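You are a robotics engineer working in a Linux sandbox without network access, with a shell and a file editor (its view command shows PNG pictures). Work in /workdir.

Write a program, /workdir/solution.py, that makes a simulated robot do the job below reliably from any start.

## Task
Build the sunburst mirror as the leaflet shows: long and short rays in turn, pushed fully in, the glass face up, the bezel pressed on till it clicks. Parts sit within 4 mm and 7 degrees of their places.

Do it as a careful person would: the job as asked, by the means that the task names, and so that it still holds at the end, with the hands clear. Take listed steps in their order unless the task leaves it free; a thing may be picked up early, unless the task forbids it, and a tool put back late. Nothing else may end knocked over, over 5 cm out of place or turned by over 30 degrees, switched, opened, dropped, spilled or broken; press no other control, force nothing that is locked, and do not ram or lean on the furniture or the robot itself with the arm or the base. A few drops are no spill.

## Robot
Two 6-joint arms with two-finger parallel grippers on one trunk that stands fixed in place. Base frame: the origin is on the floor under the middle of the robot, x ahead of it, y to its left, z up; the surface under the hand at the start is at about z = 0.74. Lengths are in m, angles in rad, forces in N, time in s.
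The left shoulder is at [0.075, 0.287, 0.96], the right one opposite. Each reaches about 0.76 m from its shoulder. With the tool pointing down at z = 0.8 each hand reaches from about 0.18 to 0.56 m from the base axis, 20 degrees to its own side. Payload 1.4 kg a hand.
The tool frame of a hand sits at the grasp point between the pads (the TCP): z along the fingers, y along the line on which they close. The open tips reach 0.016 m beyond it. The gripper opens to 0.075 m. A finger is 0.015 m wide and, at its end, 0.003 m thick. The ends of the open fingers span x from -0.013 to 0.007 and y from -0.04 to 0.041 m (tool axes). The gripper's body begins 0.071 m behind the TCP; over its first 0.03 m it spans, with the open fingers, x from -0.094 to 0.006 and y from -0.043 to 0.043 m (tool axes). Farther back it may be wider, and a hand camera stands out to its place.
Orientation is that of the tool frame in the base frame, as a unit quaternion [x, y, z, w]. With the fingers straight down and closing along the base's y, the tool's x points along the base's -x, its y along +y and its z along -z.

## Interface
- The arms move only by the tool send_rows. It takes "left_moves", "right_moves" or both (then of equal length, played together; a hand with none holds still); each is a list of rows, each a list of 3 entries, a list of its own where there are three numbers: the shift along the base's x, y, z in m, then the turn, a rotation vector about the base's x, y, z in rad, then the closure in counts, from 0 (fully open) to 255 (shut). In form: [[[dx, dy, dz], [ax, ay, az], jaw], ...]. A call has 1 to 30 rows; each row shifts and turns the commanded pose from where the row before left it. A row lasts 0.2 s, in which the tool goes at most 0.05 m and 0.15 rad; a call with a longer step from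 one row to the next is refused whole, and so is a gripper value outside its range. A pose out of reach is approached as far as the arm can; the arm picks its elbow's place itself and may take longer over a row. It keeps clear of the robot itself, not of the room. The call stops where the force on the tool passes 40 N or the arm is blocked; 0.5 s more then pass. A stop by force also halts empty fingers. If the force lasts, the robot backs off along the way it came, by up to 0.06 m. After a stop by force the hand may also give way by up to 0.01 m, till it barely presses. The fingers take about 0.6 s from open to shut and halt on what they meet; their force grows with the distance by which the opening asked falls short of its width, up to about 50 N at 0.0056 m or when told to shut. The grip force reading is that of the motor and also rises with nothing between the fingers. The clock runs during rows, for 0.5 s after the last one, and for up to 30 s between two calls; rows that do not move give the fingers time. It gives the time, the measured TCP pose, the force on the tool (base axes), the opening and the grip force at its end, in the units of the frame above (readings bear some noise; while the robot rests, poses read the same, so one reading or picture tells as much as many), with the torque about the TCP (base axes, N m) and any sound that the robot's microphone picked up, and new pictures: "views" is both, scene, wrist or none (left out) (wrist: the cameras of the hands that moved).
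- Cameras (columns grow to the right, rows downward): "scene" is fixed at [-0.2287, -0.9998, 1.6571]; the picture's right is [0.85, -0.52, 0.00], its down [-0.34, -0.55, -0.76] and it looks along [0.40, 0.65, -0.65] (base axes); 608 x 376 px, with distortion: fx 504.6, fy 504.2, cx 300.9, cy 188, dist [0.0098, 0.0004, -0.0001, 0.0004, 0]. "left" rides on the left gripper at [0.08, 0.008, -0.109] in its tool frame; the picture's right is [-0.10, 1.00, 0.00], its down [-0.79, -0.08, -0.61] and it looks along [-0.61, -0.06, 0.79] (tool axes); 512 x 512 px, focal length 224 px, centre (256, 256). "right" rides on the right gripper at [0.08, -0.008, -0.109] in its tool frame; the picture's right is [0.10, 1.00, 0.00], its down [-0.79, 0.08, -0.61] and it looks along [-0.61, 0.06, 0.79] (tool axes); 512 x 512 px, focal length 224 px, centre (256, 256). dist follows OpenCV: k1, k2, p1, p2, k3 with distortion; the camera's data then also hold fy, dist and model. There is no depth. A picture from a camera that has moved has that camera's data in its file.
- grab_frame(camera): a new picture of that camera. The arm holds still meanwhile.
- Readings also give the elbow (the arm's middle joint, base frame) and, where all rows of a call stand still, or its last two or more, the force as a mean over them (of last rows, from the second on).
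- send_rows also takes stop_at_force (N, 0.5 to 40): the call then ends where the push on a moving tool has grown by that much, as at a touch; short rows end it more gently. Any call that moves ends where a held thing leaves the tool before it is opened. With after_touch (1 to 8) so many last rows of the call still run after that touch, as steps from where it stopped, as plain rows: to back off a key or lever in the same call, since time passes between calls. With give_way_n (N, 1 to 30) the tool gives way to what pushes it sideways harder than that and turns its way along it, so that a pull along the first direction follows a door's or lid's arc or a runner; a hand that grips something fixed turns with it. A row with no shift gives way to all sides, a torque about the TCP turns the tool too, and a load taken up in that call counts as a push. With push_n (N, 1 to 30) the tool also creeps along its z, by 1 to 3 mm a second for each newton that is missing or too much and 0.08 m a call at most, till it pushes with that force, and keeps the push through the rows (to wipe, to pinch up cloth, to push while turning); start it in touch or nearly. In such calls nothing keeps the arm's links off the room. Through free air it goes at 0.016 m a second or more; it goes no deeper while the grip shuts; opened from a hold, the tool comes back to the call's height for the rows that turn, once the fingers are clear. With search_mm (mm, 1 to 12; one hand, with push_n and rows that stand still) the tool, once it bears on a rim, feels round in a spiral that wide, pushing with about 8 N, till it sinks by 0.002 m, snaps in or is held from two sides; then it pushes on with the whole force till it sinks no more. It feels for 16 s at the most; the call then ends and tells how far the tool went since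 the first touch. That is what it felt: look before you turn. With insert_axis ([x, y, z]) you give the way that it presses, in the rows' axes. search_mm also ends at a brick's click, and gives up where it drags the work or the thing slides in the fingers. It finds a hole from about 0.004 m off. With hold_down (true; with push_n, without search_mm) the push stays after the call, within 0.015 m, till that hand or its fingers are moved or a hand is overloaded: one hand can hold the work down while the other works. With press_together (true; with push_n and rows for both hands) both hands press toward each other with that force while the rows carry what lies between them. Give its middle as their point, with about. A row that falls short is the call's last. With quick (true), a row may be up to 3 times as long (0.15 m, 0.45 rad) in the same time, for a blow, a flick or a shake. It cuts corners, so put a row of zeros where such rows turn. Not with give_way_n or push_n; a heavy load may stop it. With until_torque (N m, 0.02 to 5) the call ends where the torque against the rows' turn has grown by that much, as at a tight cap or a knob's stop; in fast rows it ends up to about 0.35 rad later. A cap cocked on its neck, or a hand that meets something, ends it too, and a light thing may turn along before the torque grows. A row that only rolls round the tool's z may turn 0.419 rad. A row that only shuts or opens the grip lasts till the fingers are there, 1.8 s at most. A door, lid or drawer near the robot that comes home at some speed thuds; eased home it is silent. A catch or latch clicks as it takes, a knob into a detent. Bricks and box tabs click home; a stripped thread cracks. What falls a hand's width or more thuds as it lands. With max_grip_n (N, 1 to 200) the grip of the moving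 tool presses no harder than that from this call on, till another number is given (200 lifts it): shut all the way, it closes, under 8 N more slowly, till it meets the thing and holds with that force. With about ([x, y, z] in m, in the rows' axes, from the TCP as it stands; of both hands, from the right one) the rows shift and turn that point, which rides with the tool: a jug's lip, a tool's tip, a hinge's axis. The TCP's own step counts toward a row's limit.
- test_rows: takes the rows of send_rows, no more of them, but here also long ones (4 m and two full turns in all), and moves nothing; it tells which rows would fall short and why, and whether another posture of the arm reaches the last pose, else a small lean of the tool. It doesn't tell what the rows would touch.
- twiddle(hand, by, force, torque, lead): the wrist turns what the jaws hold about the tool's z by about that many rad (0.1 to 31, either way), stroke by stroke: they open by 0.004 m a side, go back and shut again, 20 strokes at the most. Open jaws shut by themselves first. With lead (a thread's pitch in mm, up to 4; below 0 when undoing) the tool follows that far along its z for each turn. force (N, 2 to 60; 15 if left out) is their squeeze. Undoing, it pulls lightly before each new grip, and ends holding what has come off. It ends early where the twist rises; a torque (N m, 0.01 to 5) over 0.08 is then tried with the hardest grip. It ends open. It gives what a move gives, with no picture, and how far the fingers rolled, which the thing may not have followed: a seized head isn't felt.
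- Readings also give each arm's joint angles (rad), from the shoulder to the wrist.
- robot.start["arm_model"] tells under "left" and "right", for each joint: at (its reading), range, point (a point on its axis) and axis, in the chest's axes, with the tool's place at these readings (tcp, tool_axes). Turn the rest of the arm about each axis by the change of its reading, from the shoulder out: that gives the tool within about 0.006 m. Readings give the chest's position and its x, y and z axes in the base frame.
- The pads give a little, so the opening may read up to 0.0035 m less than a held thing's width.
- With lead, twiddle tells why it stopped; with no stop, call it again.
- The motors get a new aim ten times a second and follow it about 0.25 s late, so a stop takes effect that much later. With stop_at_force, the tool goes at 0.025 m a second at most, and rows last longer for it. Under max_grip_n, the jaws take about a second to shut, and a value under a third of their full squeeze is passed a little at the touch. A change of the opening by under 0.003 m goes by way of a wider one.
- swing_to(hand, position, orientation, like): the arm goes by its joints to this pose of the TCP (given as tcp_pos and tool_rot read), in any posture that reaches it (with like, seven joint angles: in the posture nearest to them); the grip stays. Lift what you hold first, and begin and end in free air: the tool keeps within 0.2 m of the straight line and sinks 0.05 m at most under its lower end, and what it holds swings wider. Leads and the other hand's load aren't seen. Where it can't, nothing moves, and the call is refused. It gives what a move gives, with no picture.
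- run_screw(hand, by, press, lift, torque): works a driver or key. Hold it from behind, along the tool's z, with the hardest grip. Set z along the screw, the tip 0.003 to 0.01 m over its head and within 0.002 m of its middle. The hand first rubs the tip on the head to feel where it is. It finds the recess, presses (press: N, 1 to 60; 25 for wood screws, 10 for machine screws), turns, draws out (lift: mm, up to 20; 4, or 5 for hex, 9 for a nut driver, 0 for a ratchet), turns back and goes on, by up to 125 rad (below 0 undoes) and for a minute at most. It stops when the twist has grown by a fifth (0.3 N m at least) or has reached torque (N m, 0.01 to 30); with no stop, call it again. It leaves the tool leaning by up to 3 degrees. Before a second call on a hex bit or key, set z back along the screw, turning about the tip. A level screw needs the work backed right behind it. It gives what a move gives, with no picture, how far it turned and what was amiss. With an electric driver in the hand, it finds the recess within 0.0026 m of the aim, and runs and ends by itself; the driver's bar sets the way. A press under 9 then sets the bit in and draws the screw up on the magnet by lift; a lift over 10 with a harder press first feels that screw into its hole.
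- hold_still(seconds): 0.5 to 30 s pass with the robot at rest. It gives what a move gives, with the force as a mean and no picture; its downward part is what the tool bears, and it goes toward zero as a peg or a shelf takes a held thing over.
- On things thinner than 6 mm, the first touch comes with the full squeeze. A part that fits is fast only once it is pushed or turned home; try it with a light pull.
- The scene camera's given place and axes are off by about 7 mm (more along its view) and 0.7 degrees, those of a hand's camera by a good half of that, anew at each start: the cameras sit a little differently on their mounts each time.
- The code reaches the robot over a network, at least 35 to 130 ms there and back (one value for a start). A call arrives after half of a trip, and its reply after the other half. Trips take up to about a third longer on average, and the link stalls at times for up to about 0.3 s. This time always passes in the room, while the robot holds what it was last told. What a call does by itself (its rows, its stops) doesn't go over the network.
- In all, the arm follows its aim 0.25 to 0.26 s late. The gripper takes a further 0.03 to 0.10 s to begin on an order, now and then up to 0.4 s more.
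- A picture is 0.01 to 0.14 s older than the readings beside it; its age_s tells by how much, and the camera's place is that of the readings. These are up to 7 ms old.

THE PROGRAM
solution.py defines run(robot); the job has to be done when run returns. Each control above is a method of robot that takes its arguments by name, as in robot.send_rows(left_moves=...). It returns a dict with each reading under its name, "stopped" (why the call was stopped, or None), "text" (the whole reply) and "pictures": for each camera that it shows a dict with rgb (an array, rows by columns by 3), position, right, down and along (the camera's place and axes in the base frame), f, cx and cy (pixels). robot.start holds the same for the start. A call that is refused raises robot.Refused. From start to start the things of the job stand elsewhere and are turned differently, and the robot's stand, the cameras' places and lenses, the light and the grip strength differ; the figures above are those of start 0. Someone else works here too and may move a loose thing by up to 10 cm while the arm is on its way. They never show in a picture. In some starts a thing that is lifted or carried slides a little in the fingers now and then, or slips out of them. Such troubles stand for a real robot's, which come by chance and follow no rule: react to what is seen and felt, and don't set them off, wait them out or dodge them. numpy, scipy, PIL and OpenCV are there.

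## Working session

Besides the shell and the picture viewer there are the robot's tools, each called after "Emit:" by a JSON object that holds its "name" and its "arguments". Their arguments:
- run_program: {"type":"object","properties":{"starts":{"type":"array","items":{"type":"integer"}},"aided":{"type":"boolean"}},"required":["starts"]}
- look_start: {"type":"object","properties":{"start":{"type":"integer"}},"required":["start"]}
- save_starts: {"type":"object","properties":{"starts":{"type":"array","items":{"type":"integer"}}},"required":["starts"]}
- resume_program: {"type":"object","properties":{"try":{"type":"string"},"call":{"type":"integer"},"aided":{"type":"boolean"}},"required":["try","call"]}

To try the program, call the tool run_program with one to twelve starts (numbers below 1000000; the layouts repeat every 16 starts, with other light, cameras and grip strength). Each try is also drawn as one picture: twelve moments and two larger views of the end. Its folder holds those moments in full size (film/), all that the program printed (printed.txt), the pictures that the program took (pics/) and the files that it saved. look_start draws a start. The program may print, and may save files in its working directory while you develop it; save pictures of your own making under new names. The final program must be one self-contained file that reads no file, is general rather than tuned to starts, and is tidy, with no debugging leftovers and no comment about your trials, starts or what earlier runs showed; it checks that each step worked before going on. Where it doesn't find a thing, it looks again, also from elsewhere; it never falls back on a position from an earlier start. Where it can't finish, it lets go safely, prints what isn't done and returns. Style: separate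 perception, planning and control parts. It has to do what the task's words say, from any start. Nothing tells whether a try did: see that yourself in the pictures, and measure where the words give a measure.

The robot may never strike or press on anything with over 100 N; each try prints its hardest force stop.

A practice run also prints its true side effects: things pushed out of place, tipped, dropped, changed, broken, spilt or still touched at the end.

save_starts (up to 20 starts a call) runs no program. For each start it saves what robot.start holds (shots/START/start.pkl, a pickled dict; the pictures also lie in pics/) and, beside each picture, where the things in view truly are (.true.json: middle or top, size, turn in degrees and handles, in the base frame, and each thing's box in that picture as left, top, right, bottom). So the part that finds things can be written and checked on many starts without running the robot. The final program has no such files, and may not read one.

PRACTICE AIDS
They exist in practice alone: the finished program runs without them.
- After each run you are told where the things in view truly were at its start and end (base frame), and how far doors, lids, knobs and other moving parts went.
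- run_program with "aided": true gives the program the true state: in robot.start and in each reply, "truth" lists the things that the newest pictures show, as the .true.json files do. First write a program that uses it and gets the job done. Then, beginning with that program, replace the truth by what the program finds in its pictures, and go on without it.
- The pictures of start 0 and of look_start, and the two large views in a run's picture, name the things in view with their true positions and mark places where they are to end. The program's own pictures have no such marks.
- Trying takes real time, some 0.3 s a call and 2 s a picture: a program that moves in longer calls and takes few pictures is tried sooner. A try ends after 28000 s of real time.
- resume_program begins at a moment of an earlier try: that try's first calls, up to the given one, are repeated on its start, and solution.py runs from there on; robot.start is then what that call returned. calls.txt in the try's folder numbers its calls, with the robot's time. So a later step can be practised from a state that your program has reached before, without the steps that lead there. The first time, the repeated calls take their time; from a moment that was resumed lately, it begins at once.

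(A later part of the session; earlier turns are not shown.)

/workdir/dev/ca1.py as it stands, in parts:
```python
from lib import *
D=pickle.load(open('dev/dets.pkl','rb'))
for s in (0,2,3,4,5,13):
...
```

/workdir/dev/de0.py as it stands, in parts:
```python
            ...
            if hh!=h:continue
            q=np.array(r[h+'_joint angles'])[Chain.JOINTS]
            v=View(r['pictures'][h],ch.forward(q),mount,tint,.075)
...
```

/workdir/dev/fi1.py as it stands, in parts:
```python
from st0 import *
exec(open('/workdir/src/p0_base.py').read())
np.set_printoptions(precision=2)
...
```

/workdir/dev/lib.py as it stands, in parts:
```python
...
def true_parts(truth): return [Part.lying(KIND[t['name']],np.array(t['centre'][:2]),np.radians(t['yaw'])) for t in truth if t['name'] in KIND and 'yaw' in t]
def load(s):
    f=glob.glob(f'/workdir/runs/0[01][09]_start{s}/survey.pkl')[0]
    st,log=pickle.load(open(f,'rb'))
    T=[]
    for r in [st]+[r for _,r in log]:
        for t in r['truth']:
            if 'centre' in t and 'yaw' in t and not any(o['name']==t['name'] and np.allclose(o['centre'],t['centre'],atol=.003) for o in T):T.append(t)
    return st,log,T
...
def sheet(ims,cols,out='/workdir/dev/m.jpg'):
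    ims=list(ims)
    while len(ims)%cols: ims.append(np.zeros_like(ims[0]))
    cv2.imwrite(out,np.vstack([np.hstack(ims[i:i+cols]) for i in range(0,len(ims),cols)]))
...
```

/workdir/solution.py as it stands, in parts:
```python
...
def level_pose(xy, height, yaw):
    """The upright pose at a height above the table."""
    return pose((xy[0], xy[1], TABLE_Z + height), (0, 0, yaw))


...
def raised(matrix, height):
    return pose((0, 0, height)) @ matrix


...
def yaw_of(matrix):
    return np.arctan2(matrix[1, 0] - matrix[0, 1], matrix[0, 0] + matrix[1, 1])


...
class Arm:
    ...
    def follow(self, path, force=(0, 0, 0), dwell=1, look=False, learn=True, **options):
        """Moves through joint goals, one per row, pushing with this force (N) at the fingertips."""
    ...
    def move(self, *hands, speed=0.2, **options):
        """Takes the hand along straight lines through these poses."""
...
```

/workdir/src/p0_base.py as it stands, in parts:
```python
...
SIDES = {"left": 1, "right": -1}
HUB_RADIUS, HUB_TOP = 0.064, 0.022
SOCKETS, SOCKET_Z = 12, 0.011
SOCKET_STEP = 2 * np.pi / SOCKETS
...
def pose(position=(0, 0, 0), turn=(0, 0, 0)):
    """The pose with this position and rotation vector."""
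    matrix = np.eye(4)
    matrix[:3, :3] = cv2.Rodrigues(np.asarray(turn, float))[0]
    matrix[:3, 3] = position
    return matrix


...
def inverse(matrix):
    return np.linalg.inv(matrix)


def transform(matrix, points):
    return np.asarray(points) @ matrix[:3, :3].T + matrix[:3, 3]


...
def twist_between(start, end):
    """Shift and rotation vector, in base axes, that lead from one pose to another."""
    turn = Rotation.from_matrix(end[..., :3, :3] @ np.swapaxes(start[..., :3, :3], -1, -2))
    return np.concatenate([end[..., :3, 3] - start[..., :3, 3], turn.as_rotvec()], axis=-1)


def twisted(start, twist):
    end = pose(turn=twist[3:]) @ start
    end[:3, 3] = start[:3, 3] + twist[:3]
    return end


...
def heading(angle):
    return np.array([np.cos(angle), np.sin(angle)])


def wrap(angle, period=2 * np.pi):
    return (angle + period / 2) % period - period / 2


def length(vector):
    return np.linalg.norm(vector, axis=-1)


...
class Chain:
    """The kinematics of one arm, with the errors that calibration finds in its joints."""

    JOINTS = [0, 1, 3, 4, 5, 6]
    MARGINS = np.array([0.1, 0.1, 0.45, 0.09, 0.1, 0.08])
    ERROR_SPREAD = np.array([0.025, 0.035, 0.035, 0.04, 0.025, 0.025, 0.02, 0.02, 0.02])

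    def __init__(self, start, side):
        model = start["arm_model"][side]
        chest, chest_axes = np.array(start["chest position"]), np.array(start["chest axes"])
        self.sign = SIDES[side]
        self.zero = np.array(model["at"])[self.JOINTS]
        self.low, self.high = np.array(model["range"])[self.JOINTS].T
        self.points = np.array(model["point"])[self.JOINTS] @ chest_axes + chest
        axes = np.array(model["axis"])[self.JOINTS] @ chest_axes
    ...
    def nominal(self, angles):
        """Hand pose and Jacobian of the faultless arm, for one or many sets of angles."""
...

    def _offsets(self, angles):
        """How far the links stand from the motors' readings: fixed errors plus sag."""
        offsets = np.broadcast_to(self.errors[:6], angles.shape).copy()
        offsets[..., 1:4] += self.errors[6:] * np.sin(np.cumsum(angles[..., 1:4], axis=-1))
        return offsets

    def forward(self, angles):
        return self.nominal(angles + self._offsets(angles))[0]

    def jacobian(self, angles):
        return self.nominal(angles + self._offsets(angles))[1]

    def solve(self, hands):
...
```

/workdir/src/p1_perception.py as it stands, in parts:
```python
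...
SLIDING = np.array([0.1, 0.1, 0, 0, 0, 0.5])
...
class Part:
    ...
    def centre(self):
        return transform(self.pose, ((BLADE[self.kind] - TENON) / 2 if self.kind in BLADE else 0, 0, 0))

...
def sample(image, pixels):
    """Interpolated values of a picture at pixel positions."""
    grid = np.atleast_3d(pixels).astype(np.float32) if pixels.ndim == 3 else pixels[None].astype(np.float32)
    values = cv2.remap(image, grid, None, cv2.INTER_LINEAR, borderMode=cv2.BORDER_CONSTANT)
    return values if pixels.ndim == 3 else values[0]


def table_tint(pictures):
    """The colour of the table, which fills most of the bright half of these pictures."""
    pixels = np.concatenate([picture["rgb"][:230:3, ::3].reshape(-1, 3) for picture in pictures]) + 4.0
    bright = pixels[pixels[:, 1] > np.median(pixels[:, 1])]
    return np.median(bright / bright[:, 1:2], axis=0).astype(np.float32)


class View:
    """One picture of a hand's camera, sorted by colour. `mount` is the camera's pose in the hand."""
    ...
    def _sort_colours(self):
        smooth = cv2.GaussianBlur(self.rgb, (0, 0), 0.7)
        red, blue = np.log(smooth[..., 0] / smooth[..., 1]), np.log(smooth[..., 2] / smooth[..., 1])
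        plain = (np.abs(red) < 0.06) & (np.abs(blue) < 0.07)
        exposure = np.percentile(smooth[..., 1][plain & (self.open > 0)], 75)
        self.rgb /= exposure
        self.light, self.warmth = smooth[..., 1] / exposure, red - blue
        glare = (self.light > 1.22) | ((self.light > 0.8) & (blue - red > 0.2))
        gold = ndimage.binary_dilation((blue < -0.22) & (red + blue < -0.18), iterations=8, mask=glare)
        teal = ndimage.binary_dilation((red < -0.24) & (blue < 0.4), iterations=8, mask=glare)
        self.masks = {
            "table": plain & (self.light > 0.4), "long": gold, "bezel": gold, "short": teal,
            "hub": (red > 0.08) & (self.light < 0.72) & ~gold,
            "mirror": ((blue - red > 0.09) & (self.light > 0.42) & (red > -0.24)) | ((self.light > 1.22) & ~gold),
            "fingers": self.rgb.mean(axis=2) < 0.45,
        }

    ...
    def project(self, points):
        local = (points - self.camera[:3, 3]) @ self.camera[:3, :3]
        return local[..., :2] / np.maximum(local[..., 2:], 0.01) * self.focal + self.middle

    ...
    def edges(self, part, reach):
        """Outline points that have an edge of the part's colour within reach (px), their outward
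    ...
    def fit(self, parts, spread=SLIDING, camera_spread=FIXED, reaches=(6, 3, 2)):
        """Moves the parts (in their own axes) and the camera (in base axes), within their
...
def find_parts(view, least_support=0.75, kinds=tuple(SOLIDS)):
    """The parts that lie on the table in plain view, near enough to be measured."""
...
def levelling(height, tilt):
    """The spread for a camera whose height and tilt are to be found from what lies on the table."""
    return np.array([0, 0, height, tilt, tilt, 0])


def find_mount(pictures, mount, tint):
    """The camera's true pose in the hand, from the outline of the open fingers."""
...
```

```bash
cd /workdir; cat > dev/ca0.py <<'E'
from lib import *
D=pickle.load(open('dev/dets.pkl','rb'));A=[]
for s in range(16):
    st,log,T=load(s)
    for h in SIDES:
        ch=Chain(st,h);V=[d for d in D[s] if d[0]==h];Q=np.array([d[1] for d in V]);H=np.array([d[5]@inverse(d[2]) for d in V])
        allq=np.array([ch.zero]+[[-.2,0,0,0,0,0]]+[np.array(r[h+'_joint angles'])[Chain.JOINTS] for hh,r in log if hh==h])
        dr=np.array([np.sign(q-allq[i-1]) if (i:=length(allq-q).argmin()) else q*0 for q in Q])
        A.append((ch,Q,H,dr))
def fw(ch,Q,dr,e):
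    ch.errors=e[:9];return pose(e[9:12],e[12:15])@ch.forward(Q+e[21:27]*(Q-Q.mean(0))+e[27:33]*dr)@pose(e[15:18],e[18:21])
base=np.r_[[.03]*6,[0]*27]
def sp(**k):
    s=base.copy()
    for n,v in k.items(): s[dict(sag=slice(6,9),bt=slice(9,12),br=slice(12,15),tt=slice(15,18),tr=slice(18,21),gain=slice(21,27),play=slice(27,28))[n]]=v
    return s
for k in [dict(sag=.02),dict(bt=.01),dict(bt=.01,sag=.02),dict(bt=.01,br=.02),dict(bt=.01,tt=.005),dict(bt=.01,tr=.02),dict(bt=.01,gain=.02),dict(bt=.01,play=.005),dict(bt=.01,sag=.01,tr=.005,tt=.001,play=.005)]:
    S=sp(**k);R=[];X=[];on=S>0
    for ch,Q,H,dr in A:
        def full(x):e=np.zeros(33);e[on]=x*S[on];return e
        o=least_squares(lambda x:np.r_[(twist_between(fw(ch,Q,dr,full(x)),H)/np.repeat([.001,.003],3)).ravel(),x],np.zeros(on.sum()));R.append(twist_between(fw(ch,Q,dr,full(o.x)),H)*1e3);X.append(o.x*S[on]*1e3)
    print(k,np.sqrt((np.vstack(R)**2).mean(0)),'\n   mean',np.mean(X,0).round(1),'\n   std',np.std(X,0).round(1))
E
python3 dev/ca0.py
```

```text
{'sag': 0.02} [2.09 3.34 1.72 7.81 7.15 3.98] 
   mean [-0.2  1.6 -7.3 15.2  1.9  2.2 12.6 -3.9 11.6] 
   std [12.7 34.4 28.1 40.  22.  35.1 15.6  9.8  6.7]
{'bt': 0.01} [1.19 1.24 1.56 7.88 7.74 3.96] 
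   mean [ 3.8 -5.7 13.4  2.7  1.9  6.1  3.8  0.6  2.7] 
   std [ 7.  13.6 13.  31.4 21.6 37.3  8.6  2.8  4.2]
{'bt': 0.01, 'sag': 0.02} [1.11 1.23 1.52 7.72 6.86 3.96] 
   mean [  4.4 -10.8  10.1   6.    2.    6.7  15.4   0.1  12.    4.1   0.5   1.5] 
   std [ 7.3 16.2 10.1 32.1 21.7 37.4 13.6  7.7  7.2  8.6  2.8  4.7]
{'bt': 0.01, 'br': 0.02} [1.21 1.23 1.39 5.16 7.24 3.54] 
   mean [ -9.3   8.   10.8   3.4  -2.4   4.7  13.1  -1.5   1.5  -2.4 -13.7  -3.1] 
   std [ 9.9 18.9 13.  31.  21.7 37.2  9.5  3.9  4.6  4.8  7.9 13.8]
{'bt': 0.01, 'tt': 0.005} [0.75 1.01 1.55 7.81 7.7  3.96] 
   mean [ 4.8 -7.2 12.4  5.1  1.9  7.1  4.   0.4 -1.7  0.9 -0.1  3.8] 
   std [ 7.4 14.  13.2 29.1 21.7 36.6  8.5  2.6  3.7  1.2  1.   2.4]
{'bt': 0.01, 'tr': 0.02} [1.13 1.2  1.54 6.73 6.53 3.89] 
   mean [ 3.6 -6.2 13.8  2.4  4.   5.3  3.7  1.   2.7  1.4  0.5 -1.4] 
   std [ 6.5 13.1 14.  30.5 22.8 34.6  8.6  3.   4.3  6.8  6.   9. ]
{'bt': 0.01, 'gain': 0.02} [1.08 1.33 1.44 6.96 6.67 3.41] 
   mean [  3.8  -8.1   7.6  10.8   2.    6.1   4.1   0.4   0.7  -0.5  11.4  -7.4 -12.6 -13.6   1.8] 
   std [ 8.  16.3 14.5 33.9 21.7 37.6  9.   2.8  5.1  5.4 14.2  8.2  7.1 23.7  1.7]
{'bt': 0.01, 'play': 0.005} [1.05 1.29 1.56 7.9  7.76 2.97] 
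   mean [ 0.9 -3.5 10.8  3.   1.8  4.4  3.   0.7  2.8 -2.6] 
   std [ 7.1 13.8 13.4 31.7 21.6 37.3  8.7  2.8  4.2  1. ]
{'bt': 0.01, 'sag': 0.01, 'tr': 0.005, 'tt': 0.001, 'play': 0.005} [0.8  1.12 1.48 6.56 6.   2.89] 
   mean [ 1.  -7.9  9.3  5.9  3.3  4.5  7.9 -0.   8.1  3.3  1.   1.4  0.2 -0.   0.2  1.3  0.5 -0.1 -2.5] 
   std [ 7.1 14.8 13.8 30.7 22.7 35.9  7.7  2.8  5.3  8.7  2.9  4.2  0.7  0.5  0.4  5.7  5.2  1.   1.1]
```

```bash
cd /workdir; python3 - <<'E'
import sys;sys.path.insert(0,'dev')
s=open('dev/ca0.py').read()
s=s[:s.index('for k in [dict')]
exec(s)
S=sp(bt=.01,sag=.02,play=.005);on=S>0;R={}
for ch,Q,H,dr in A:
    def full(x):e=np.zeros(33);e[on]=x*S[on];return e
    o=least_squares(lambda x:np.r_[(twist_between(fw(ch,Q,dr,full(x)),H)/np.repeat([.001,.003],3)).ravel(),x],np.zeros(on.sum()))
    F=fw(ch,Q,dr,full(o.x))
    for q,f,h in zip(Q,F,H):
        ref=np.array([[.58,.16,1.82,1.17,1.56,.34],[.55,.27,1.74,.77,1.61,.09],[.48,.35,1.7,1.07,1.49,-1.19],[-.24,.1,1.94,.74,1.55,-.04],[-.27,.22,1.83,1.07,1.66,1.23]]);d=length(ref-q);i=d.argmin() if d.min()<.06 else 5
        t=twist_between(f,h)*1e3;R.setdefault((ch.sign,i),[]).append(np.r_[t[:3]@f[:3,:3],t[3:]@f[:3,:3]])
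for k in sorted(R):print(k[0],k[1],len(R[k]),np.mean(R[k],0).round(1),np.std(R[k],0).round(1))
# focal length / centre per camera
for s in range(6):
    st,log,T=load(s)
    for h in SIDES:
        rs=[r for hh,r in log if hh==h];tint=table_tint([r['pictures'][h] for r in rs]);O=[]
        for d in D[s]:
            r=[r for r in rs if np.allclose(np.array(r[h+'_joint angles'])[Chain.JOINTS],d[1])]
            if d[0]!=h or not r:continue
            v=View(r[0]['pictures'][h],d[5]@inverse(d[2]),d[2],tint,.075);P=[p for p in true_parts(T) if length(p.centre-d[5][:3,3])<.5];E=[v.edges(p,3) for p in P];E=[e for e,p in zip(E,P) if p.support>.7]
            X,n,o=[np.concatenate(x) for x in zip(*E)];O.append((d[5],X,n,v.project(X)+n*o[:,None]))
        def f(x):
            out=[]
            for i,(C,X,n,q) in enumerate(O):
                L=transform(inverse(twisted(C,x[4+6*i:10+6*i]*1e-3)),X);u=L[:,:2]/L[:,2:];u=u*(1+x[3]*1e-3*(u**2).sum(1,keepdims=True))*(224.5+x[0])+255.5+x[1:3];out.append(((u-q)*n).sum(1))
            return np.concatenate(out)
        o=least_squares(f,np.zeros(4+6*len(O)),loss='soft_l1',f_scale=.5);print(s,h,o.x[:4])
E
```

```text
-1 0 16 [ 0.5  1.  -1.1 -1.5 -2.  -1.9] [1.  1.2 1.  4.7 3.5 2.8]
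-1 1 16 [-0.1 -0.8 -0.3  0.7 -0.8  4. ] [1.7 1.5 1.1 4.7 5.5 1.7]
-1 2 16 [-0.3  0.   1.   3.2  1.7  0.7] [0.7 0.8 1.1 6.  5.4 2. ]
-1 3 11 [-0.  -0.1  1.3  6.9  0.2 -1.9] [0.8 0.5 1.5 4.7 3.7 3.2]
-1 4 5 [-0.1  0.1  0.7 -1.6  7.  -1.3] [ 0.9  1.3  1.1  7.1 14.9  1.7]
-1 5 13 [-0.4  0.  -0.6 -2.6 -4.9 -1.3] [0.9 1.6 1.4 4.1 4.8 2.5]
1 0 16 [ 0.5 -0.1 -1.1  4.6 -7.2 -0.5] [0.5 0.4 0.9 3.7 4.3 1. ]
1 1 16 [-0.3  0.1 -0.3  3.8 -1.8 -4.3] [0.9 0.5 0.6 2.5 3.  2.4]
1 2 16 [ 0.4 -0.2  0.8 -1.7  6.2 -0.8] [0.6 0.5 1.2 4.3 4.3 1.7]
1 3 15 [-0.3 -1.1  0.6 -4.4 -0.3  3.4] [1.2 1.2 0.7 2.9 4.5 1.2]
1 4 14 [ 1.1  0.3  0.7 -0.6 14.2  2.2] [ 1.2  1.8  2.3 13.4  8.2  2.4]
1 5 12 [ 0.4  0.8 -0.6 -2.1 -1.7  0.4] [0.6 0.9 1.3 5.2 6.  1.7]
0 left [ 1.53 -0.37  1.96 -2.16]
0 right [-1.65 -0.22 -1.11 -3.6 ]
1 left [ 3.23 -0.3   3.17  1.7 ]
1 right [-1.05 -0.01 -1.27 -2.16]
2 left [-3.13  0.59 -3.96  0.68]
2 right [ 0.66  0.56  2.54 -5.22]
3 left [-0.54  0.39 -1.28 -0.91]
3 right [-3.28  0.65 -1.14 -2.54]
4 left [ 0.29  0.05 -1.2  -1.99]
4 right [ 1.44  0.56 -0.91  5.45]
5 left [-1.62  0.38 -0.57 -0.69]
5 right [-1.67  0.35 -1.05  3.21]
```

```bash
cd /workdir; cat > dev/ca2.py <<'E'
from lib import *
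D=pickle.load(open('dev/dets.pkl','rb'));R=[]
for s in range(10):
    st,log,T=load(s)
    for h in SIDES:
        rs=[r for hh,r in log if hh==h];tint=table_tint([r['pictures'][h] for r in rs]);O=[]
        for d in D[s]:
            r=[r for r in rs if np.allclose(np.array(r[h+'_joint angles'])[Chain.JOINTS],d[1])]
            if d[0]!=h or not r:continue
            v=View(r[0]['pictures'][h],d[5]@inverse(d[2]),d[2],tint,.075);P=[p for p in true_parts(T) if length(p.centre-d[5][:3,3])<.5];E=[v.edges(p,3) for p in P];E=[e for e,p in zip(E,P) if p.support>.7]
            X,n,o=[np.concatenate(x) for x in zip(*E)];O.append((d[5],X,n,v.project(X)+n*o[:,None]))
        def f(x):
            out=[x[2:4]*100]
            for i,(C,X,n,q) in enumerate(O):
                L=transform(inverse(twisted(C,x[4+6*i:10+6*i]*1e-3)),X);u=L[:,:2]/L[:,2:];u=u*(1+x[3]*1e-3*(u**2).sum(1,keepdims=True))*(224.5+x[0])+255.5+x[1:3];out.append(((u-q)*n).sum(1))
            return np.concatenate(out)
        o=least_squares(f,np.zeros(4+6*len(O)),loss='soft_l1',f_scale=.5);R.append(o.x[:2])
print(np.array(R).T)
E
python3 dev/ca2.py
```

```text
[[ 0.29 -0.13  0.25  0.28 -0.47 -0.42  0.71 -1.48  1.71  1.28 -0.93 -1.47 -1.03 -0.04  0.3  -0.14  0.2  -0.44 -0.76 -0.09]
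 [-0.38  0.02 -0.33  0.2   0.8   0.3   0.42  0.64 -0.02  0.81  0.42 -0.03 -0.34 -0.6  -0.07 -0.61  0.53  0.13  0.54 -0.41]]
```

```bash
cd /workdir; python3 - <<'E'
s=open('src/p0_base.py').read()
s=s.replace("    ERROR_SPREAD = np.array([0.025, 0.035, 0.035, 0.04, 0.025, 0.025, 0.02, 0.02, 0.02])\n",
"    # An offset for each joint, the sag of three of them, and a shift of the whole arm.\n    ERROR_SPREAD = np.array([0.012, 0.02, 0.02, 0.04, 0.03, 0.04, 0.015, 0.015, 0.015, 0.012, 0.004, 0.005])\n")
s=s.replace("""    def _offsets(self, angles):
        \"\"\"How far the links stand from the motors' readings: fixed errors plus sag.\"\"\"
        offsets = np.broadcast_to(self.errors[:6], angles.shape).copy()
        offsets[..., 1:4] += self.errors[6:] * np.sin(np.cumsum(angles[..., 1:4], axis=-1))
        return offsets

    def forward(self, angles):
        return self.nominal(angles + self._offsets(angles))[0]

    def jacobian(self, angles):
        return self.nominal(angles + self._offsets(angles))[1]
""","""    def _calibrated(self, angles):
        links = angles + self.errors[:6]
        links[..., 1:4] += self.errors[6:9] * np.sin(np.cumsum(angles[..., 1:4], axis=-1))
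        hand, jacobian = self.nominal(links)
        hand[..., :3, 3] += self.errors[9:]
        return hand, jacobian

    def forward(self, angles):
        return self._calibrated(angles)[0]

    def jacobian(self, angles):
        return self._calibrated(angles)[1]
""").replace("self.nominal(angles + self._offsets(angles))","self._calibrated(angles)")
open('src/p0_base.py','w').write(s)
s=open('src/p1_perception.py').read()
s+='''

def calibrate(shots):
    """Finds the errors of the arms with which all pictures agree on where the parts lie.
    Each shot is (chain, joint angles, levelled view, parts found in it)."""
    chains = list({id(chain): chain for chain, *_ in shots}.values())
    shots = [shot for shot in shots if shot[3]]
    parts = [part for *_, found in shots for part in found]
    in_camera = [transform(inverse(view.camera), [part.centre for part in found]) for *_, view, found in shots]
    alike = np.triu([[a.kind == b.kind and abs(wrap(a.yaw - b.yaw, np.pi)) < 0.35 for a in parts] for b in parts], 1)
    doubt = 0.001 + 0.02 * length(np.concatenate(in_camera)) ** 2
    scatter = np.array([0.003, 0.002, 0.002, 0.004, 0.004, 0.002])
    split = len(chains) * len(Chain.ERROR_SPREAD)

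    def places(values):
        for chain, errors in zip(chains, values[:split].reshape(len(chains), -1)):
            chain.errors = errors * Chain.ERROR_SPREAD
        spots, stretches = [], []
        for (chain, angles, view, found), points, slack in zip(shots, in_camera, values[split:].reshape(-1, 6)):
            camera = chain.forward(angles + slack * scatter) @ view.mount
            lines = points @ camera[:3, :3].T
            stretch = ([part.centre[2] for part in found] - camera[2, 3]) / np.minimum(lines[:, 2], -0.02)
            spots.append(camera[:2, 3] + lines[:, :2] * stretch[:, None])
            stretches.append(stretch - 1)
        return np.concatenate(spots), np.concatenate(stretches)

    def misfit(values):
        spots, stretches = places(values)
        gaps = (spots[first] - spots[second]) / np.hypot(doubt[first], doubt[second])[:, None]
        return np.r_[np.arcsinh(gaps.ravel()), np.arcsinh(stretches / 0.015), values]

    values, spots = np.zeros(split + 6 * len(shots)), np.array([part.xy for part in parts])
    for gate in (0.05, 0.025, 0.015):
        first, second = np.nonzero(alike & (length(spots[:, None] - spots) < gate))
        values = least_squares(misfit, values, max_nfev=15).x
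        spots = places(values)[0]
    for part, spot in zip(parts, spots):
        part.pose = pose((*(spot - part.xy), 0)) @ part.pose
    for (chain, angles, view, _), slack in zip(shots, values[split:].reshape(-1, 6)):
        view.camera = chain.forward(angles + slack * scatter) @ view.mount
'''
open('src/p1_perception.py','w').write(s)
E
cat > dev/ca3.py <<'E'
from lib import *
from types import SimpleNamespace as NS
D=pickle.load(open('dev/dets.pkl','rb'));R=[];t0=time.time()
for s in range(16):
    st,log,T=load(s);ch={h:Chain(st,h) for h in SIDES};TP=true_parts(T)
    shots=[(ch[h],q,NS(camera=C,mount=m),[Part(k,p) for k,p in P]) for h,q,m,C,P,Tc in D[s]]
    calibrate(shots)
    F=np.array([ch[d[0]].forward(d[1]) for d in D[s]]);H=np.array([d[5]@inverse(d[2]) for d in D[s]])
    G=lambda x:pose((x[0],x[1],0),(0,0,x[2]))
    o=least_squares(lambda x:twist_between(G(x)@F,H)[:,:2].ravel(),np.zeros(3));r=twist_between(G(o.x)@F,H)*1e3;R.append(r)
    e=[min(length(transform(G(o.x),p.centre)-t.centre) for t in TP if t.kind==p.kind) for sh in shots for p in sh[3]]
    print(s,(o.x*1e3).round(),np.sqrt((r**2).mean(0)).round(1),r.mean(0)[2].round(1),(np.percentile(e,[50,100])*1e3).round(1))
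print(time.time()-t0)
E
python3 dev/ca3.py
```

```text
0 [12.  3. -5.] [ 1.9  2.3  2.5 12.5 12.2  5.1] -1.4 [2.3 6. ]
1 [2. 2. 7.] [1.1 1.6 2.2 5.2 9.3 4.3] -2.0 [2.  7.3]
2 [4. 2. 6.] [1.  2.3 2.3 6.  5.7 4.9] -2.1 [2.1 8. ]
3 [8. 1. 2.] [ 1.6  1.7  2.  10.7  7.9  4.1] -1.4 [1.7 4.8]
4 [ 9.  5. -7.] [0.6 2.5 2.1 8.6 6.7 5. ] -1.4 [2.1 6.2]
5 [ 1. -2. -0.] [ 1.5  4.4  3.   8.5 10.3  7.9] -2.3 [3.8 6.1]
6 [ 1.  1. -1.] [1.1 1.5 1.9 4.1 8.4 3.6] -0.9 [1.9 6.7]
7 [ 7. -3. -8.] [1.  2.7 2.2 3.6 7.5 4.4] -1.7 [2.  5.6]
8 [ -1.   1. -12.] [0.8 1.4 1.5 4.8 8.3 4.6] -1.2 [1.5 4.6]
9 [ 4.  1. -9.] [ 1.5  2.   2.2 11.2  8.7  3.7] -1.5 [2.4 4.9]
10 [2. 0. 3.] [0.9 2.7 2.4 6.3 9.6 6. ] -1.7 [2.7 4.4]
11 [-10.   2.   2.] [ 2.2  1.7  3.   7.  18.1  5. ] -1.7 [2.6 5.1]
12 [ 0.  1. -4.] [1.6 3.2 2.4 6.9 4.2 5.6] -2.2 [2.8 7.9]
13 [-6.  1.  9.] [ 1.7  3.1  5.   5.4 14.8  3.4] -4.5 [3.  9.1]
14 [10.  1. -3.] [ 1.7  3.2  2.7 10.2 12.4  4.8] -2.5 [4.2 9.1]
15 [10.  2. -7.] [1.  2.8 2.8 8.4 8.  4. ] -2.1 [2.6 6.8]
18.539027214050293
```

```bash
cd /workdir; cat > dev/gr0.py <<'E'
from lib import *
D=pickle.load(open('dev/dets.pkl','rb'));ims=[]
for s in range(16):
    st,log,T=load(s);hub=[p for p in true_parts(T) if p.kind=='hub'][0]
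    d=min([d for d in D[s] if any(k=='hub' for k,_ in d[4]) and d[5][2,3]<1.06],key=lambda d:length(d[5][:3,3]-hub.centre));h=d[0]
    rs=[r for hh,r in log if hh==h];tint=table_tint([r['pictures'][h] for r in rs]);r=[r for r in rs+[st] if np.allclose(np.array(r[h+'_joint angles'])[Chain.JOINTS],d[1])][0]
    v=View(r['pictures'][h],d[5]@inverse(d[2]),d[2],tint,.075);v.fit([hub],SLIDING*[1,1,0,0,0,0])
    g=np.mgrid[-66:66:.66,-66:66:.66].T/1e3;u=v.project(transform(hub.pose,np.dstack([g,np.full(g.shape[:2],HUB_TOP)])))
    a=sample(v.rgb,u)[...,::-1]*400;b=np.dstack([sample(v.warmth,u)*400]*3)
    az=np.arctan2(*transform(inverse(hub.pose),v.camera[:3,3])[1::-1]);A,Z=np.meshgrid(np.round(az/SOCKET_STEP)*SOCKET_STEP+np.linspace(-1,1,400)*np.radians(75),np.linspace(.024,-.002,62))
    c=sample(v.rgb,v.project(transform(hub.pose,np.dstack([.064*np.cos(A),.064*np.sin(A),Z]))))[...,::-1]*700;c[:6,40::80]=255
    ims.append(np.clip(np.vstack([np.hstack([a,b]),c]),0,255).astype(np.uint8))
sheet(ims,4)
E
python3 dev/gr0.py
```

```text
(no output)
```

View /workdir/dev/m.jpg

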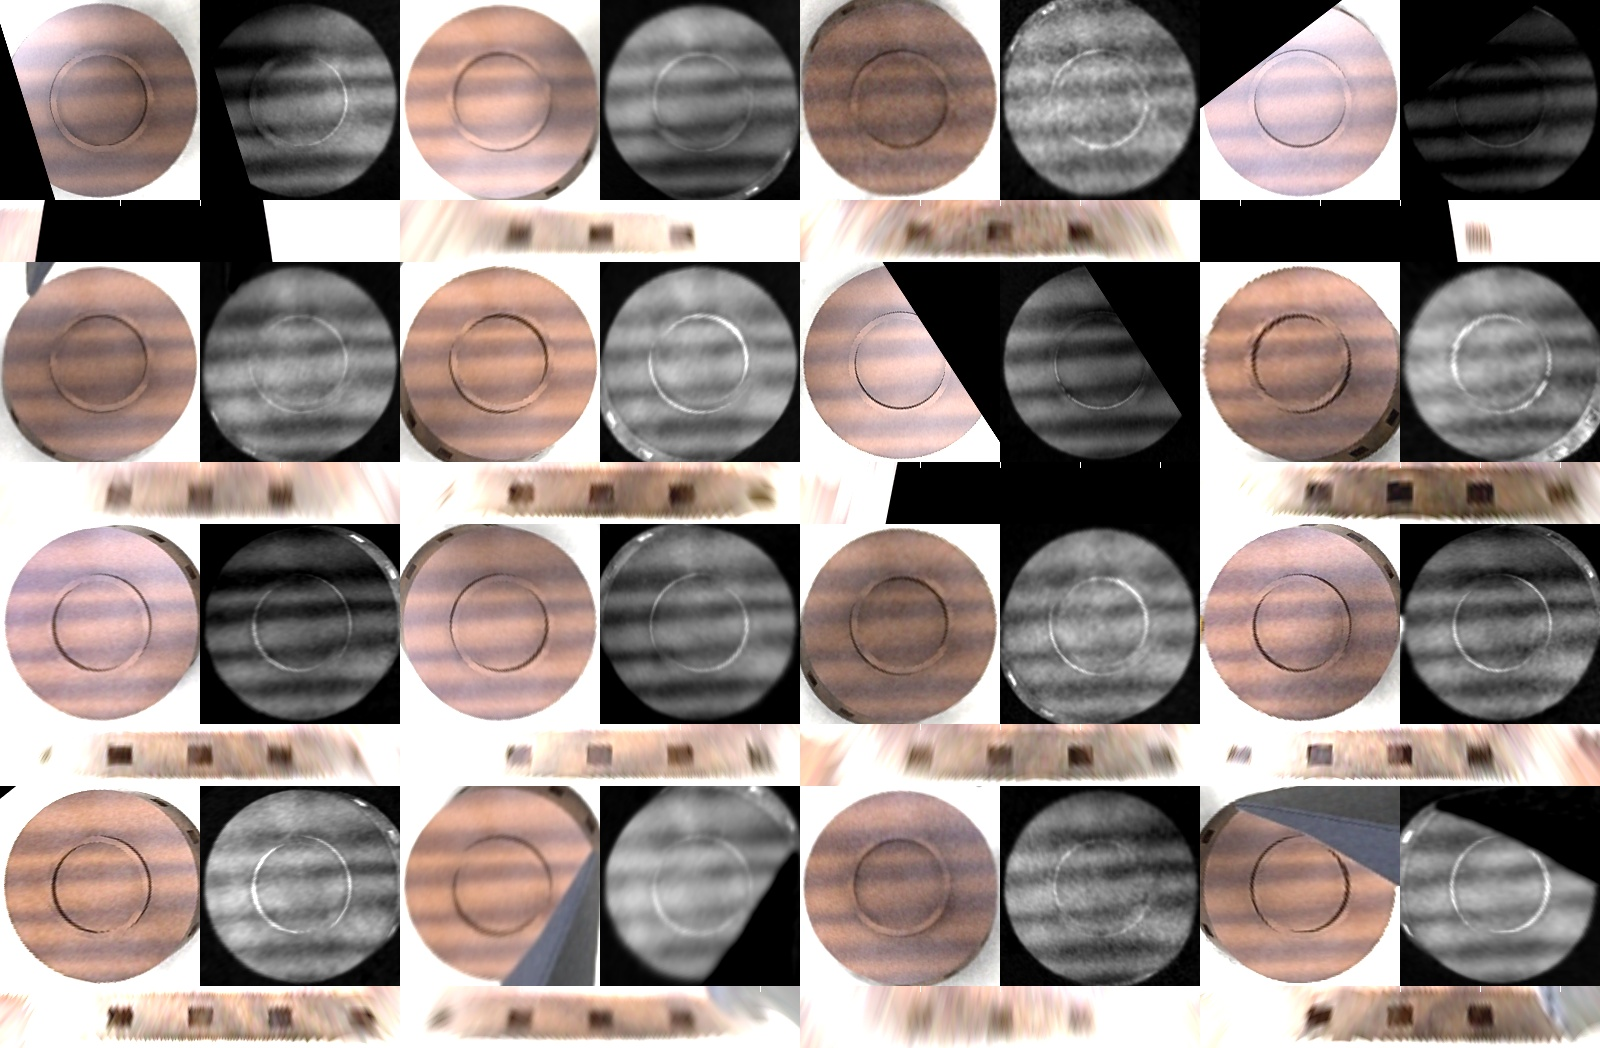

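```bash
cd /workdir; python3 - <<'E'
s=open('src/p1_perception.py').read()
s=s.replace('''"hub": (red > 0.08) & (self.light < 0.72) & ~gold,''','''"hub": ((red > 0.08) | sheen) & (self.light < 0.78) & ~gold,''')
s=s.replace('''        self.masks = {
''','''        sheen = (red > 0.015) & (red + 0.6 * blue > 0.09) & (self.light > 0.33)
        self.masks = {
''')
a=s.index('def calibrate')
s=s[:a]+'''HUB_ANGLES = np.arange(720) * np.pi / 360


def _round_the_hub(view, hub, radii, heights):
    """The pixels of circles about the hub's axis."""
    circles = [np.c_[radius * heading(HUB_ANGLES).T, np.full(len(HUB_ANGLES), z)] for radius, z in np.broadcast(radii, heights)]
    return view.project(transform(hub.pose, circles))


def _peak(scores):
    """The angle and height of the highest of these scores, one for each step of HUB_ANGLES."""
    best = np.argmax(scores)
    before, at, after = scores.take([best - 1, best, best + 1], mode="wrap")
    return (best + 0.5 * (before - after) / min(before - 2 * at + after, -1e-9)) * HUB_ANGLES[1], at


def socket_turn(view, hub):
    """How far the dark sockets in the hub's side are turned from its pose, and how plain they are."""
    eye = transform(inverse(hub.pose), view.camera[:3, 3])
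    facing = (eye[:2] @ heading(HUB_ANGLES) - HUB_RADIUS) / length(eye)
    pixels = _round_the_hub(view, hub, HUB_RADIUS, SOCKET_Z + np.array([-0.002, 0, 0.002]))
    shade = np.log(sample(view.light, pixels).mean(axis=0) + 0.03)
    wood = sample(view.open, pixels).min(axis=0) * (facing > 0.2) * (shade < -0.6)
    rise = ndimage.gaussian_filter1d(shade, 1.5, order=1, mode="wrap") * ndimage.minimum_filter1d(wood, 9, mode="wrap")
    half = round(SOCKET_WIDTH / 2 / HUB_RADIUS / HUB_ANGLES[1])
    both_walls = np.sqrt(np.maximum(np.roll(rise, -half), 0) * np.maximum(-np.roll(rise, half), 0))
    turn, plainness = _peak((both_walls * facing).reshape(SOCKETS, -1).sum(axis=0))
    return wrap(turn, SOCKET_STEP), plainness


class Grain:
    """The stripes of the wood on the hub's top. They tell its turn where no socket shows."""

    RADII = np.r_[0.012:0.025:0.002, 0.039:0.0615:0.001]

    def __init__(self):
        self.stripes = np.zeros((len(self.RADII), len(HUB_ANGLES)))
        self.seen = np.zeros_like(self.stripes)

    def _read(self, view, hub):
        pixels = _round_the_hub(view, hub, self.RADII, HUB_TOP)
        tones = np.log(np.maximum(sample(view.rgb, pixels) @ (1, 0, -0.5), 0.02))
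        woods = sample(view.masks["hub"] * view.open, pixels)
        stripes, seen = [], []
        for radius, tone, wood in zip(self.RADII, tones, woods):
            width = 0.002 / radius / HUB_ANGLES[1]
            seen.append(ndimage.gaussian_filter1d(wood, 1.5 * width, mode="wrap") > 0.97)
            stripes.append(np.clip(width * ndimage.gaussian_filter1d(tone, width, order=1, mode="wrap"), -0.15, 0.15))
        return np.array(stripes) * seen, np.array(seen, float)

    def learn(self, view, hub):
        stripes, seen = self._read(view, hub)
        self.stripes += stripes
        self.seen += seen

    def turn(self, view, hub):
        """How far the grain is turned from the hub's pose, and how well it matches there."""
        def matched(now, known):
            return np.fft.irfft(np.sum(np.fft.rfft(now) * np.fft.rfft(known).conj(), axis=0))

        stripes, seen = self._read(view, hub)
        known = self.stripes / np.maximum(self.seen, 1)
        strength = (matched(stripes ** 2, self.seen > 0) + 0.3) * (matched(seen, known ** 2) + 0.3)
        turn, likeness = _peak(matched(stripes, known) / np.sqrt(strength))
        return wrap(turn), likeness


'''+s[a:]
s=s.replace("self.light, self.warmth = smooth[..., 1] / exposure, red - blue","self.light = smooth[..., 1] / exposure")
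open('src/p1_perception.py','w').write(s)
s=open('src/p0_base.py').read()
s=s.replace("SOCKETS, SOCKET_Z = 12, 0.011","SOCKETS, SOCKET_Z, SOCKET_WIDTH = 12, 0.011, 0.011")
open('src/p0_base.py','w').write(s)
E
cat > dev/gr1.py <<'E'
from lib import *
D=pickle.load(open('dev/dets.pkl','rb'));G=Grain();A=[]
for s in range(16):
    st,log,T=load(s);V=[]
    for d in D[s]:
        hub=[p for p in true_parts(T) if p.kind=='hub'][0];h=d[0]
        if not any(k=='hub' for k,_ in d[4]) or length(d[5][:3,3]-hub.centre)>.38:continue
        rs=[r for hh,r in log if hh==h];tint=table_tint([r['pictures'][h] for r in rs]);r=[r for r in rs+[st] if np.allclose(np.array(r[h+'_joint angles'])[Chain.JOINTS],d[1])][0]
        v=View(r['pictures'][h],d[5]@inverse(d[2]),d[2],tint,.075);v.fit([hub],SLIDING*[1,1,0,0,0,0]);V.append((v,hub))
    v,hub=max(V,key=lambda x:socket_turn(*x)[1]);G=Grain();G.learn(v,hub)
    print(s,' | '.join('%.2f %5.2f(%.2f) %5.2f(%.2f)'%(length(v.camera[:3,3]-hub.centre),*(np.r_[socket_turn(v,hub),G.turn(v,hub)]*[57.3,1,57.3,1])) for v,hub in V))
E
python3 dev/gr1.py
```

```text
0 0.35 -0.50(0.03)  0.00(0.99) | 0.26  0.00(0.00) -0.00(0.91) | 0.28  0.00(0.00)  0.09(0.94)
1 0.38  0.53(0.03)  0.05(0.95) | 0.30  0.44(0.06) -0.04(0.95) | 0.36  0.30(0.07)  0.06(0.97) | 0.38  0.31(0.05) -0.07(0.98) | 0.32  0.41(0.15)  0.00(0.99)
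2 0.32  0.12(0.07)  0.00(0.99) | 0.32  0.04(0.04)  0.02(0.88)
3 0.34 -0.15(0.20)  0.00(0.99) | 0.35  0.00(0.00) -0.03(0.94) | 0.34 -0.67(0.01)  0.03(0.95) | 0.28  0.00(0.00) -0.05(0.97) | 0.35 -0.70(0.09)  0.19(0.95)
4 0.32  0.08(0.08)  0.00(0.99) | 0.31  0.26(0.02) -0.16(0.95)
5 0.36  0.30(0.14)  0.00(0.99) | 0.34  0.66(0.10)  0.04(0.97)
6 0.37 -0.08(0.05)  0.39(0.97) | 0.34 -0.01(0.01)  0.40(0.94) | 0.27  0.00(0.00)  0.11(0.96) | 0.33 -0.19(0.07)  0.18(0.94) | 0.35 -0.59(0.16)  0.00(0.99)
7 0.37 -0.08(0.17)  0.00(0.99) | 0.34 -0.05(0.15)  0.08(0.92) | 0.35  0.08(0.13)  0.14(0.95)
8 0.31 -0.21(0.13) -0.03(0.95) | 0.37 -0.27(0.15)  0.00(0.99) | 0.31 -0.05(0.11)  0.16(0.96) | 0.36  0.08(0.11)  0.21(0.95)
9 0.33 -0.03(0.11)  0.00(0.99) | 0.38  0.32(0.06) -0.13(0.96) | 0.31  0.33(0.06)  0.11(0.96) | 0.35 -0.18(0.10)  0.51(0.97)
10 0.31  0.22(0.06) -0.33(0.93) | 0.33  0.18(0.06) -0.26(0.93) | 0.37  0.07(0.13)  0.00(0.99)
11 0.33 -0.02(0.13)  0.00(0.99) | 0.37 -0.12(0.11) -0.15(0.92) | 0.30 -0.24(0.08)  0.03(0.93) | 0.34 -0.17(0.12)  0.08(0.94)
12 0.37  0.19(0.18)  0.00(0.99) | 0.34  0.20(0.08)  0.17(0.94)
13 0.36  0.13(0.09)  0.19(0.97) | 0.36  0.28(0.10)  0.00(0.99)
14 0.32  0.37(0.05)  0.00(0.99) | 0.30  0.00(0.00) -0.17(0.94)
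15 0.35 -0.21(0.11)  0.05(0.95) | 0.35  0.42(0.11)  0.00(0.99)
```

```bash
cd /workdir; cat > dev/t_common.py <<'E'

import pickle
np.set_printoptions(suppress=True,linewidth=200,precision=1)
LOG=open('log.txt','w');KEEP=[]
def log(*a): print(*a,file=LOG,flush=True)
def mm(t): return np.r_[t[:3]*1e3,np.degrees(t[3:])]
def rel(a,b): return mm(twist_between(np.eye(4),inverse(a)@b))
def pitched(h,deg): return h@pose(turn=(0,-np.radians(deg),0))
class Hand(Arm):
    offset=np.zeros(6)
    def view(self):
        return View(self.reply['pictures'][self.side],twisted(self.hand,self.offset),self.mount,self.tint,self.width)
    def adopt(self,v): self.offset=twist_between(self.hand,v.hand)
    def go(self,*hands,**k):
        self.move(*[twisted(h,-self.offset) for h in hands],**k)
        s={k:v for k,v in self.reply.items() if 'sound' in k or 'hear' in k}
        if s:log('SOUND',s)
        if k.get('look'): KEEP.append((self.side,self.reply)); return self.view()
    def jaw(self,w,**k):
        self.opening=w;self.follow([self.goal],dwell=2,**k)
        if k.get('look'): KEEP.append((self.side,self.reply)); return self.view()
    @property
    def here(self): return twisted(self.chain.forward(self.goal),self.offset)
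def tr(a,name,near=None):
    T=[t for t in a.reply['truth'] if name in t['name'] and 'centre' in t]
    if not T:return None
    t=T[0] if near is None else min(T,key=lambda t:length(np.array(t['centre'][:2])-near))
    return t['centre'],t.get('yaw'),t.get('tilt')
def P(a,x,y,h,yaw,pitch): return pitched(level_pose((x,a.sign*y),h,a.sign*np.radians(yaw)),pitch)
def looking(xy,az,el,d):
    pitch=90-el+27-37.7;el=np.radians(el)
    return pitched(level_pose(xy-heading(az)*d*np.cos(el),d*np.sin(el)+.01,az),pitch)@pose((.079,0,-.125))
def survey(robot):
    arms={s:Hand(robot,s) for s in SIDES};shots=[]
    for a in arms.values(): a.move(P(a,.27,.36,.17,0,0))
    for a in arms.values():
        got=[]
        for v in ((.28,.14,.18,-15,0),(.39,.10,.17,-25,20),(.38,.16,.15,-95,5),(.39,.38,.17,10,20),(.37,.36,.16,85,5)):
            a.move(P(a,*v),look=True,dwell=3); got.append((a.angles,a.reply['pictures'][a.side]))
        a.move(P(a,.27,.36,.17,0,0))
        p=robot.start['pictures'][a.side];m0=inverse(a.chain.hand)@pose(p['position'],Rotation.from_matrix(np.array([p['right'],p['down'],p['along']]).T).as_rotvec())
        a.tint=table_tint([g[1] for g in got]);a.mount=find_mount([g[1] for g in got],m0,a.tint)
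        for q,p in got+[(a.chain.zero,p)]:
            v=View(p,a.chain.forward(q),a.mount,a.tint,.075)
            v.fit(find_parts(v,.4),SLIDING,levelling(.02,.06),(8,6,4,2));F=find_parts(v);v.fit(F,SLIDING,levelling(.01,.03));shots.append((a.chain,q,v,F))
    calibrate(shots);parts=[]
    for p in sorted([(length(p.centre-v.camera[:3,3]),i,p) for _,_,v,F in shots for i,p in enumerate(F)]):
        if not any(length(o.xy-p[2].xy)<.02 for o in parts):parts.append(p[2])
    log(len(parts),'parts')
    return arms,parts
def level(a,v):
    F=find_parts(v,.6);v.fit(F,SLIDING,levelling(.003,.01));a.adopt(v);log('  level',len(F),mm(a.offset));return F
def nearest(F,kind,xy): return min([p for p in F if p.kind==kind],key=lambda p:length(p.xy-xy))
def study(a,hub):
    g=Grain()
    for el,d in((40,.2),(50,.2)):
        v=a.go(looking(hub.xy,-a.sign*1.,el,d),look=True,dwell=3);h=nearest(level(a,v),'hub',hub.xy);hub.pose=level_pose(h.xy,0,hub.yaw)
        t,pl=socket_turn(v,hub);hub.pose=hub.pose@pose(turn=(0,0,t));log('sockets',np.degrees(hub.yaw)%30,pl,np.r_[g.turn(v,hub)]*[573,10],tr(a,'hub'));g.learn(v,hub)
    return g
def hubfit(a,v,hub,g):
    v.fit([hub],SLIDING*[1,1,0,0,0,0],reaches=(30,15,8));v.fit([hub],SLIDING*[1,1,0,0,0,0],levelling(.003,.006));t,l=g.turn(v,hub);hub.pose=hub.pose@pose(turn=(0,0,t));a.adopt(v)
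    log('  hub',hub.xy*1e3,'%.2f'%np.degrees(hub.yaw),'like %.2f sup %.2f'%(l,hub.support),mm(a.offset),tr(a,'hub'))
GRIP=pose((.018,0,-.004))
def pick(a,ray,grip=GRIP,w=.04):
    a.opening=w;v=a.go(raised(ray.pose@grip,.045),look=True,dwell=2);ray.pose=nearest(level(a,v),ray.kind,ray.xy).pose
    a.go(raised(ray.pose@grip,.02),ray.pose@grip,speed=.08)
    v=a.jaw(0,look=True);v.fit([ray]);log('picked',a.width,rel(v.hand,ray.pose),ray.support,ray.shown);return inverse(v.hand)@ray.pose
E
cat > dev/t_ins.py <<'E'
def run(robot):
    try: main(robot)
    finally: pickle.dump((robot.start,KEEP,STATE),open('keep.pkl','wb'))
STATE={}
def main(robot):
    arms,parts=survey(robot);a=arms['left'];hub=nearest(parts,'hub',np.zeros(2));g=study(a,hub)
    STATE.update({s:(b.mount,b.tint,b.chain.errors) for s,b in arms.items()})
    ray=nearest(parts,'long',np.array([.36,.28]));a.go(raised(ray.pose@GRIP,.1))
    held=pick(a,ray)
    k=round((np.radians(75)-hub.yaw)/SOCKET_STEP)
    sock=lambda:hub.pose@pose(turn=(0,0,k*SOCKET_STEP))@pose((HUB_RADIUS,0,SOCKET_Z))
    v=a.go(raised(a.here,.04),sock()@pose((.03,0,.035))@inverse(held),look=True,dwell=2);hubfit(a,v,hub,g)
    v=a.go(sock()@pose((.03,0,-.006))@inverse(held),speed=.06,look=True,dwell=2);hubfit(a,v,hub,g);log(tr(a,'gold',a.here[:2,3]))
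    v=a.jaw(.026,look=True);hubfit(a,v,hub,g)
    v=a.jaw(0,look=True);hubfit(a,v,hub,g);r=v.hand@held;ray.pose=level_pose(r[:2,3],.006,yaw_of(r));v.fit([ray]);held=inverse(v.hand)@ray.pose;log('regrip',rel(v.hand,ray.pose),ray.support)
    for x in (27,26,25,24,22,19,16,12,8,4,0,-3,-6):
        v=a.go(sock()@pose((x/1e3,0,0))@inverse(held),speed=.02,look=True,dwell=3);hubfit(a,v,hub,g)
        ray.pose=v.hand@held;e=rel(sock(),ray.pose);ray.solids=SOLIDS['long'][:1] if x<24 else SOLIDS['long'];v.fit([ray])
        log(x,e,'seen',rel(sock(),ray.pose)[[0,1,5]],'F',a.force,tr(a,'gold',a.here[:2,3]))
    log(a.reply['text'][:1500])
    v=a.jaw(.03,look=True);v=a.go(raised(a.here,.05),look=True);hubfit(a,v,hub,g);log(tr(a,'gold',a.here[:2,3]))
E
cat src/p[0-3]*.py dev/t_common.py dev/t_ins.py > solution.py
```

```text
(no output)
```

Emit:
{"name": "run_program", "arguments": {"starts": [8], "aided": true}}

```text
start 8: the program crashed; ended at 49 s after 15 calls; force stops 0; side effects: none; picture: runs/011_start8/film.png
truly, at the start (base frame, m): mirror hub middle [0.37, -0.005, 0.752], turned -88.0 degrees; long gold ray middle [0.494, 0.269, 0.746], turned -157.0 degrees; short teal ray middle [0.507, -0.026, 0.746], turned 127.0 degrees; long gold ray middle [0.358, 0.521, 0.746], turned 176.0 degrees; short teal ray middle [0.392, -0.133, 0.746], turned 11.0 degrees; long gold ray middle [0.541, 0.076, 0.746], turned -119.0 degrees; short teal ray middle [0.307, 0.186, 0.746], turned -154.0 degrees; long gold ray middle [0.491, 0.153, 0.746], turned 5.0 degrees; short teal ray middle [0.457, -0.21, 0.746], turned -176.0 degrees; long gold ray middle [0.486, 0.45, 0.746], turned 7.0 degrees; short teal ray middle [0.579, -0.274, 0.746],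 turned 14.0 degrees; long gold ray middle [0.357, 0.28, 0.746], turned 17.0 degrees; short teal ray middle [0.532, -0.119, 0.746], turned -144.0 degrees; round mirror middle [0.355, 0.42, 0.747], turned -180.0 degrees; gold bezel middle [0.367, -0.407, 0.752], turned 118.0 degrees; oak table top middle [0.4, -0.55, 0.796], turned -90.0 degrees
truly, at the end (base frame, m): mirror hub middle [0.37, -0.005, 0.752], turned -88.0 degrees; long gold ray middle [0.494, 0.269, 0.746], turned -157.0 degrees; short teal ray middle [0.507, -0.026, 0.746], turned 127.0 degrees; long gold ray middle [0.358, 0.521, 0.746], turned 176.0 degrees; short teal ray middle [0.392, -0.133, 0.746], turned 11.0 degrees; long gold ray middle [0.541, 0.076, 0.746], turned -119.0 degrees; short teal ray middle [0.307, 0.186, 0.746], turned -154.0 degrees; long gold ray middle [0.491, 0.153, 0.746], turned 5.0 degrees; short teal ray middle [0.457, -0.21, 0.746], turned -176.0 degrees; long gold ray middle [0.486, 0.45, 0.746], turned 7.0 degrees; short teal ray middle [0.579, -0.274, 0.746], turned 14.0 degrees; long gold ray middle [0.357, 0.28, 0.746], turned 17.0 degrees; short teal ray middle [0.532, -0.119, 0.746], turned -144.0 degrees; round mirror middle [0.355, 0.42, 0.747], turned -180.0 degrees; gold bezel middle [0.367, -0.407, 0.752], turned 118.0 degrees; oak table top middle [0.4, -0.55, 0.796], turned -90.0 degrees
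truly, parts that move: brown mailer right inner wall turns from 90 (shut) to 0 (open) degrees: -0 at the start, -0 to -0 on the way, -0 at the end
Traceback (most recent call last):
  File "solution.py", line 738, in run
    try: main(robot)
         ~~~~^^^^^^^
  File "solution.py", line 742, in main
    arms,parts=survey(robot);a=arms['left'];hub=nearest(parts,'hub',np.zeros(2));g=study(a,hub)
                                                                                   ~~~~~^^^^^^^
  File "solution.py", line 726, in study
    v=a.go(looking(hub.xy,-a.sign*1.,el,d),look=True,dwell=3);h=nearest(level(a,v),'hub',hub.xy);hub.pose=level_pose(h.xy,0,hub.yaw)
                                                                ~~~~~~~^^^^^^^^^^^^^^^^^^^^^^^^^
  File "solution.py", line 722, in nearest
    def nearest(F,kind,xy): return min([p for p in F if p.kind==kind],key=lambda p:length(p.xy-xy))
                                   ~~~^^^^^^^^^^^^^^^^^^^^^^^^^^^^^^^^^^^^^^^^^^^^^^^^^^^^^^^^^^^^^
ValueError: min() iterable argument is empty
```

```bash
cd /workdir; cat $(ls -d runs/* | tail -1)/log.txt
```

```text
15 parts
  level 2 [ 0.   0.2 -1.8  0.3 -0.  -0. ]
```

```bash
cd /workdir; cp $(ls runs/011_start8/pics/*.png | tail -1) dev/m.png
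```

```text
(no output)
```

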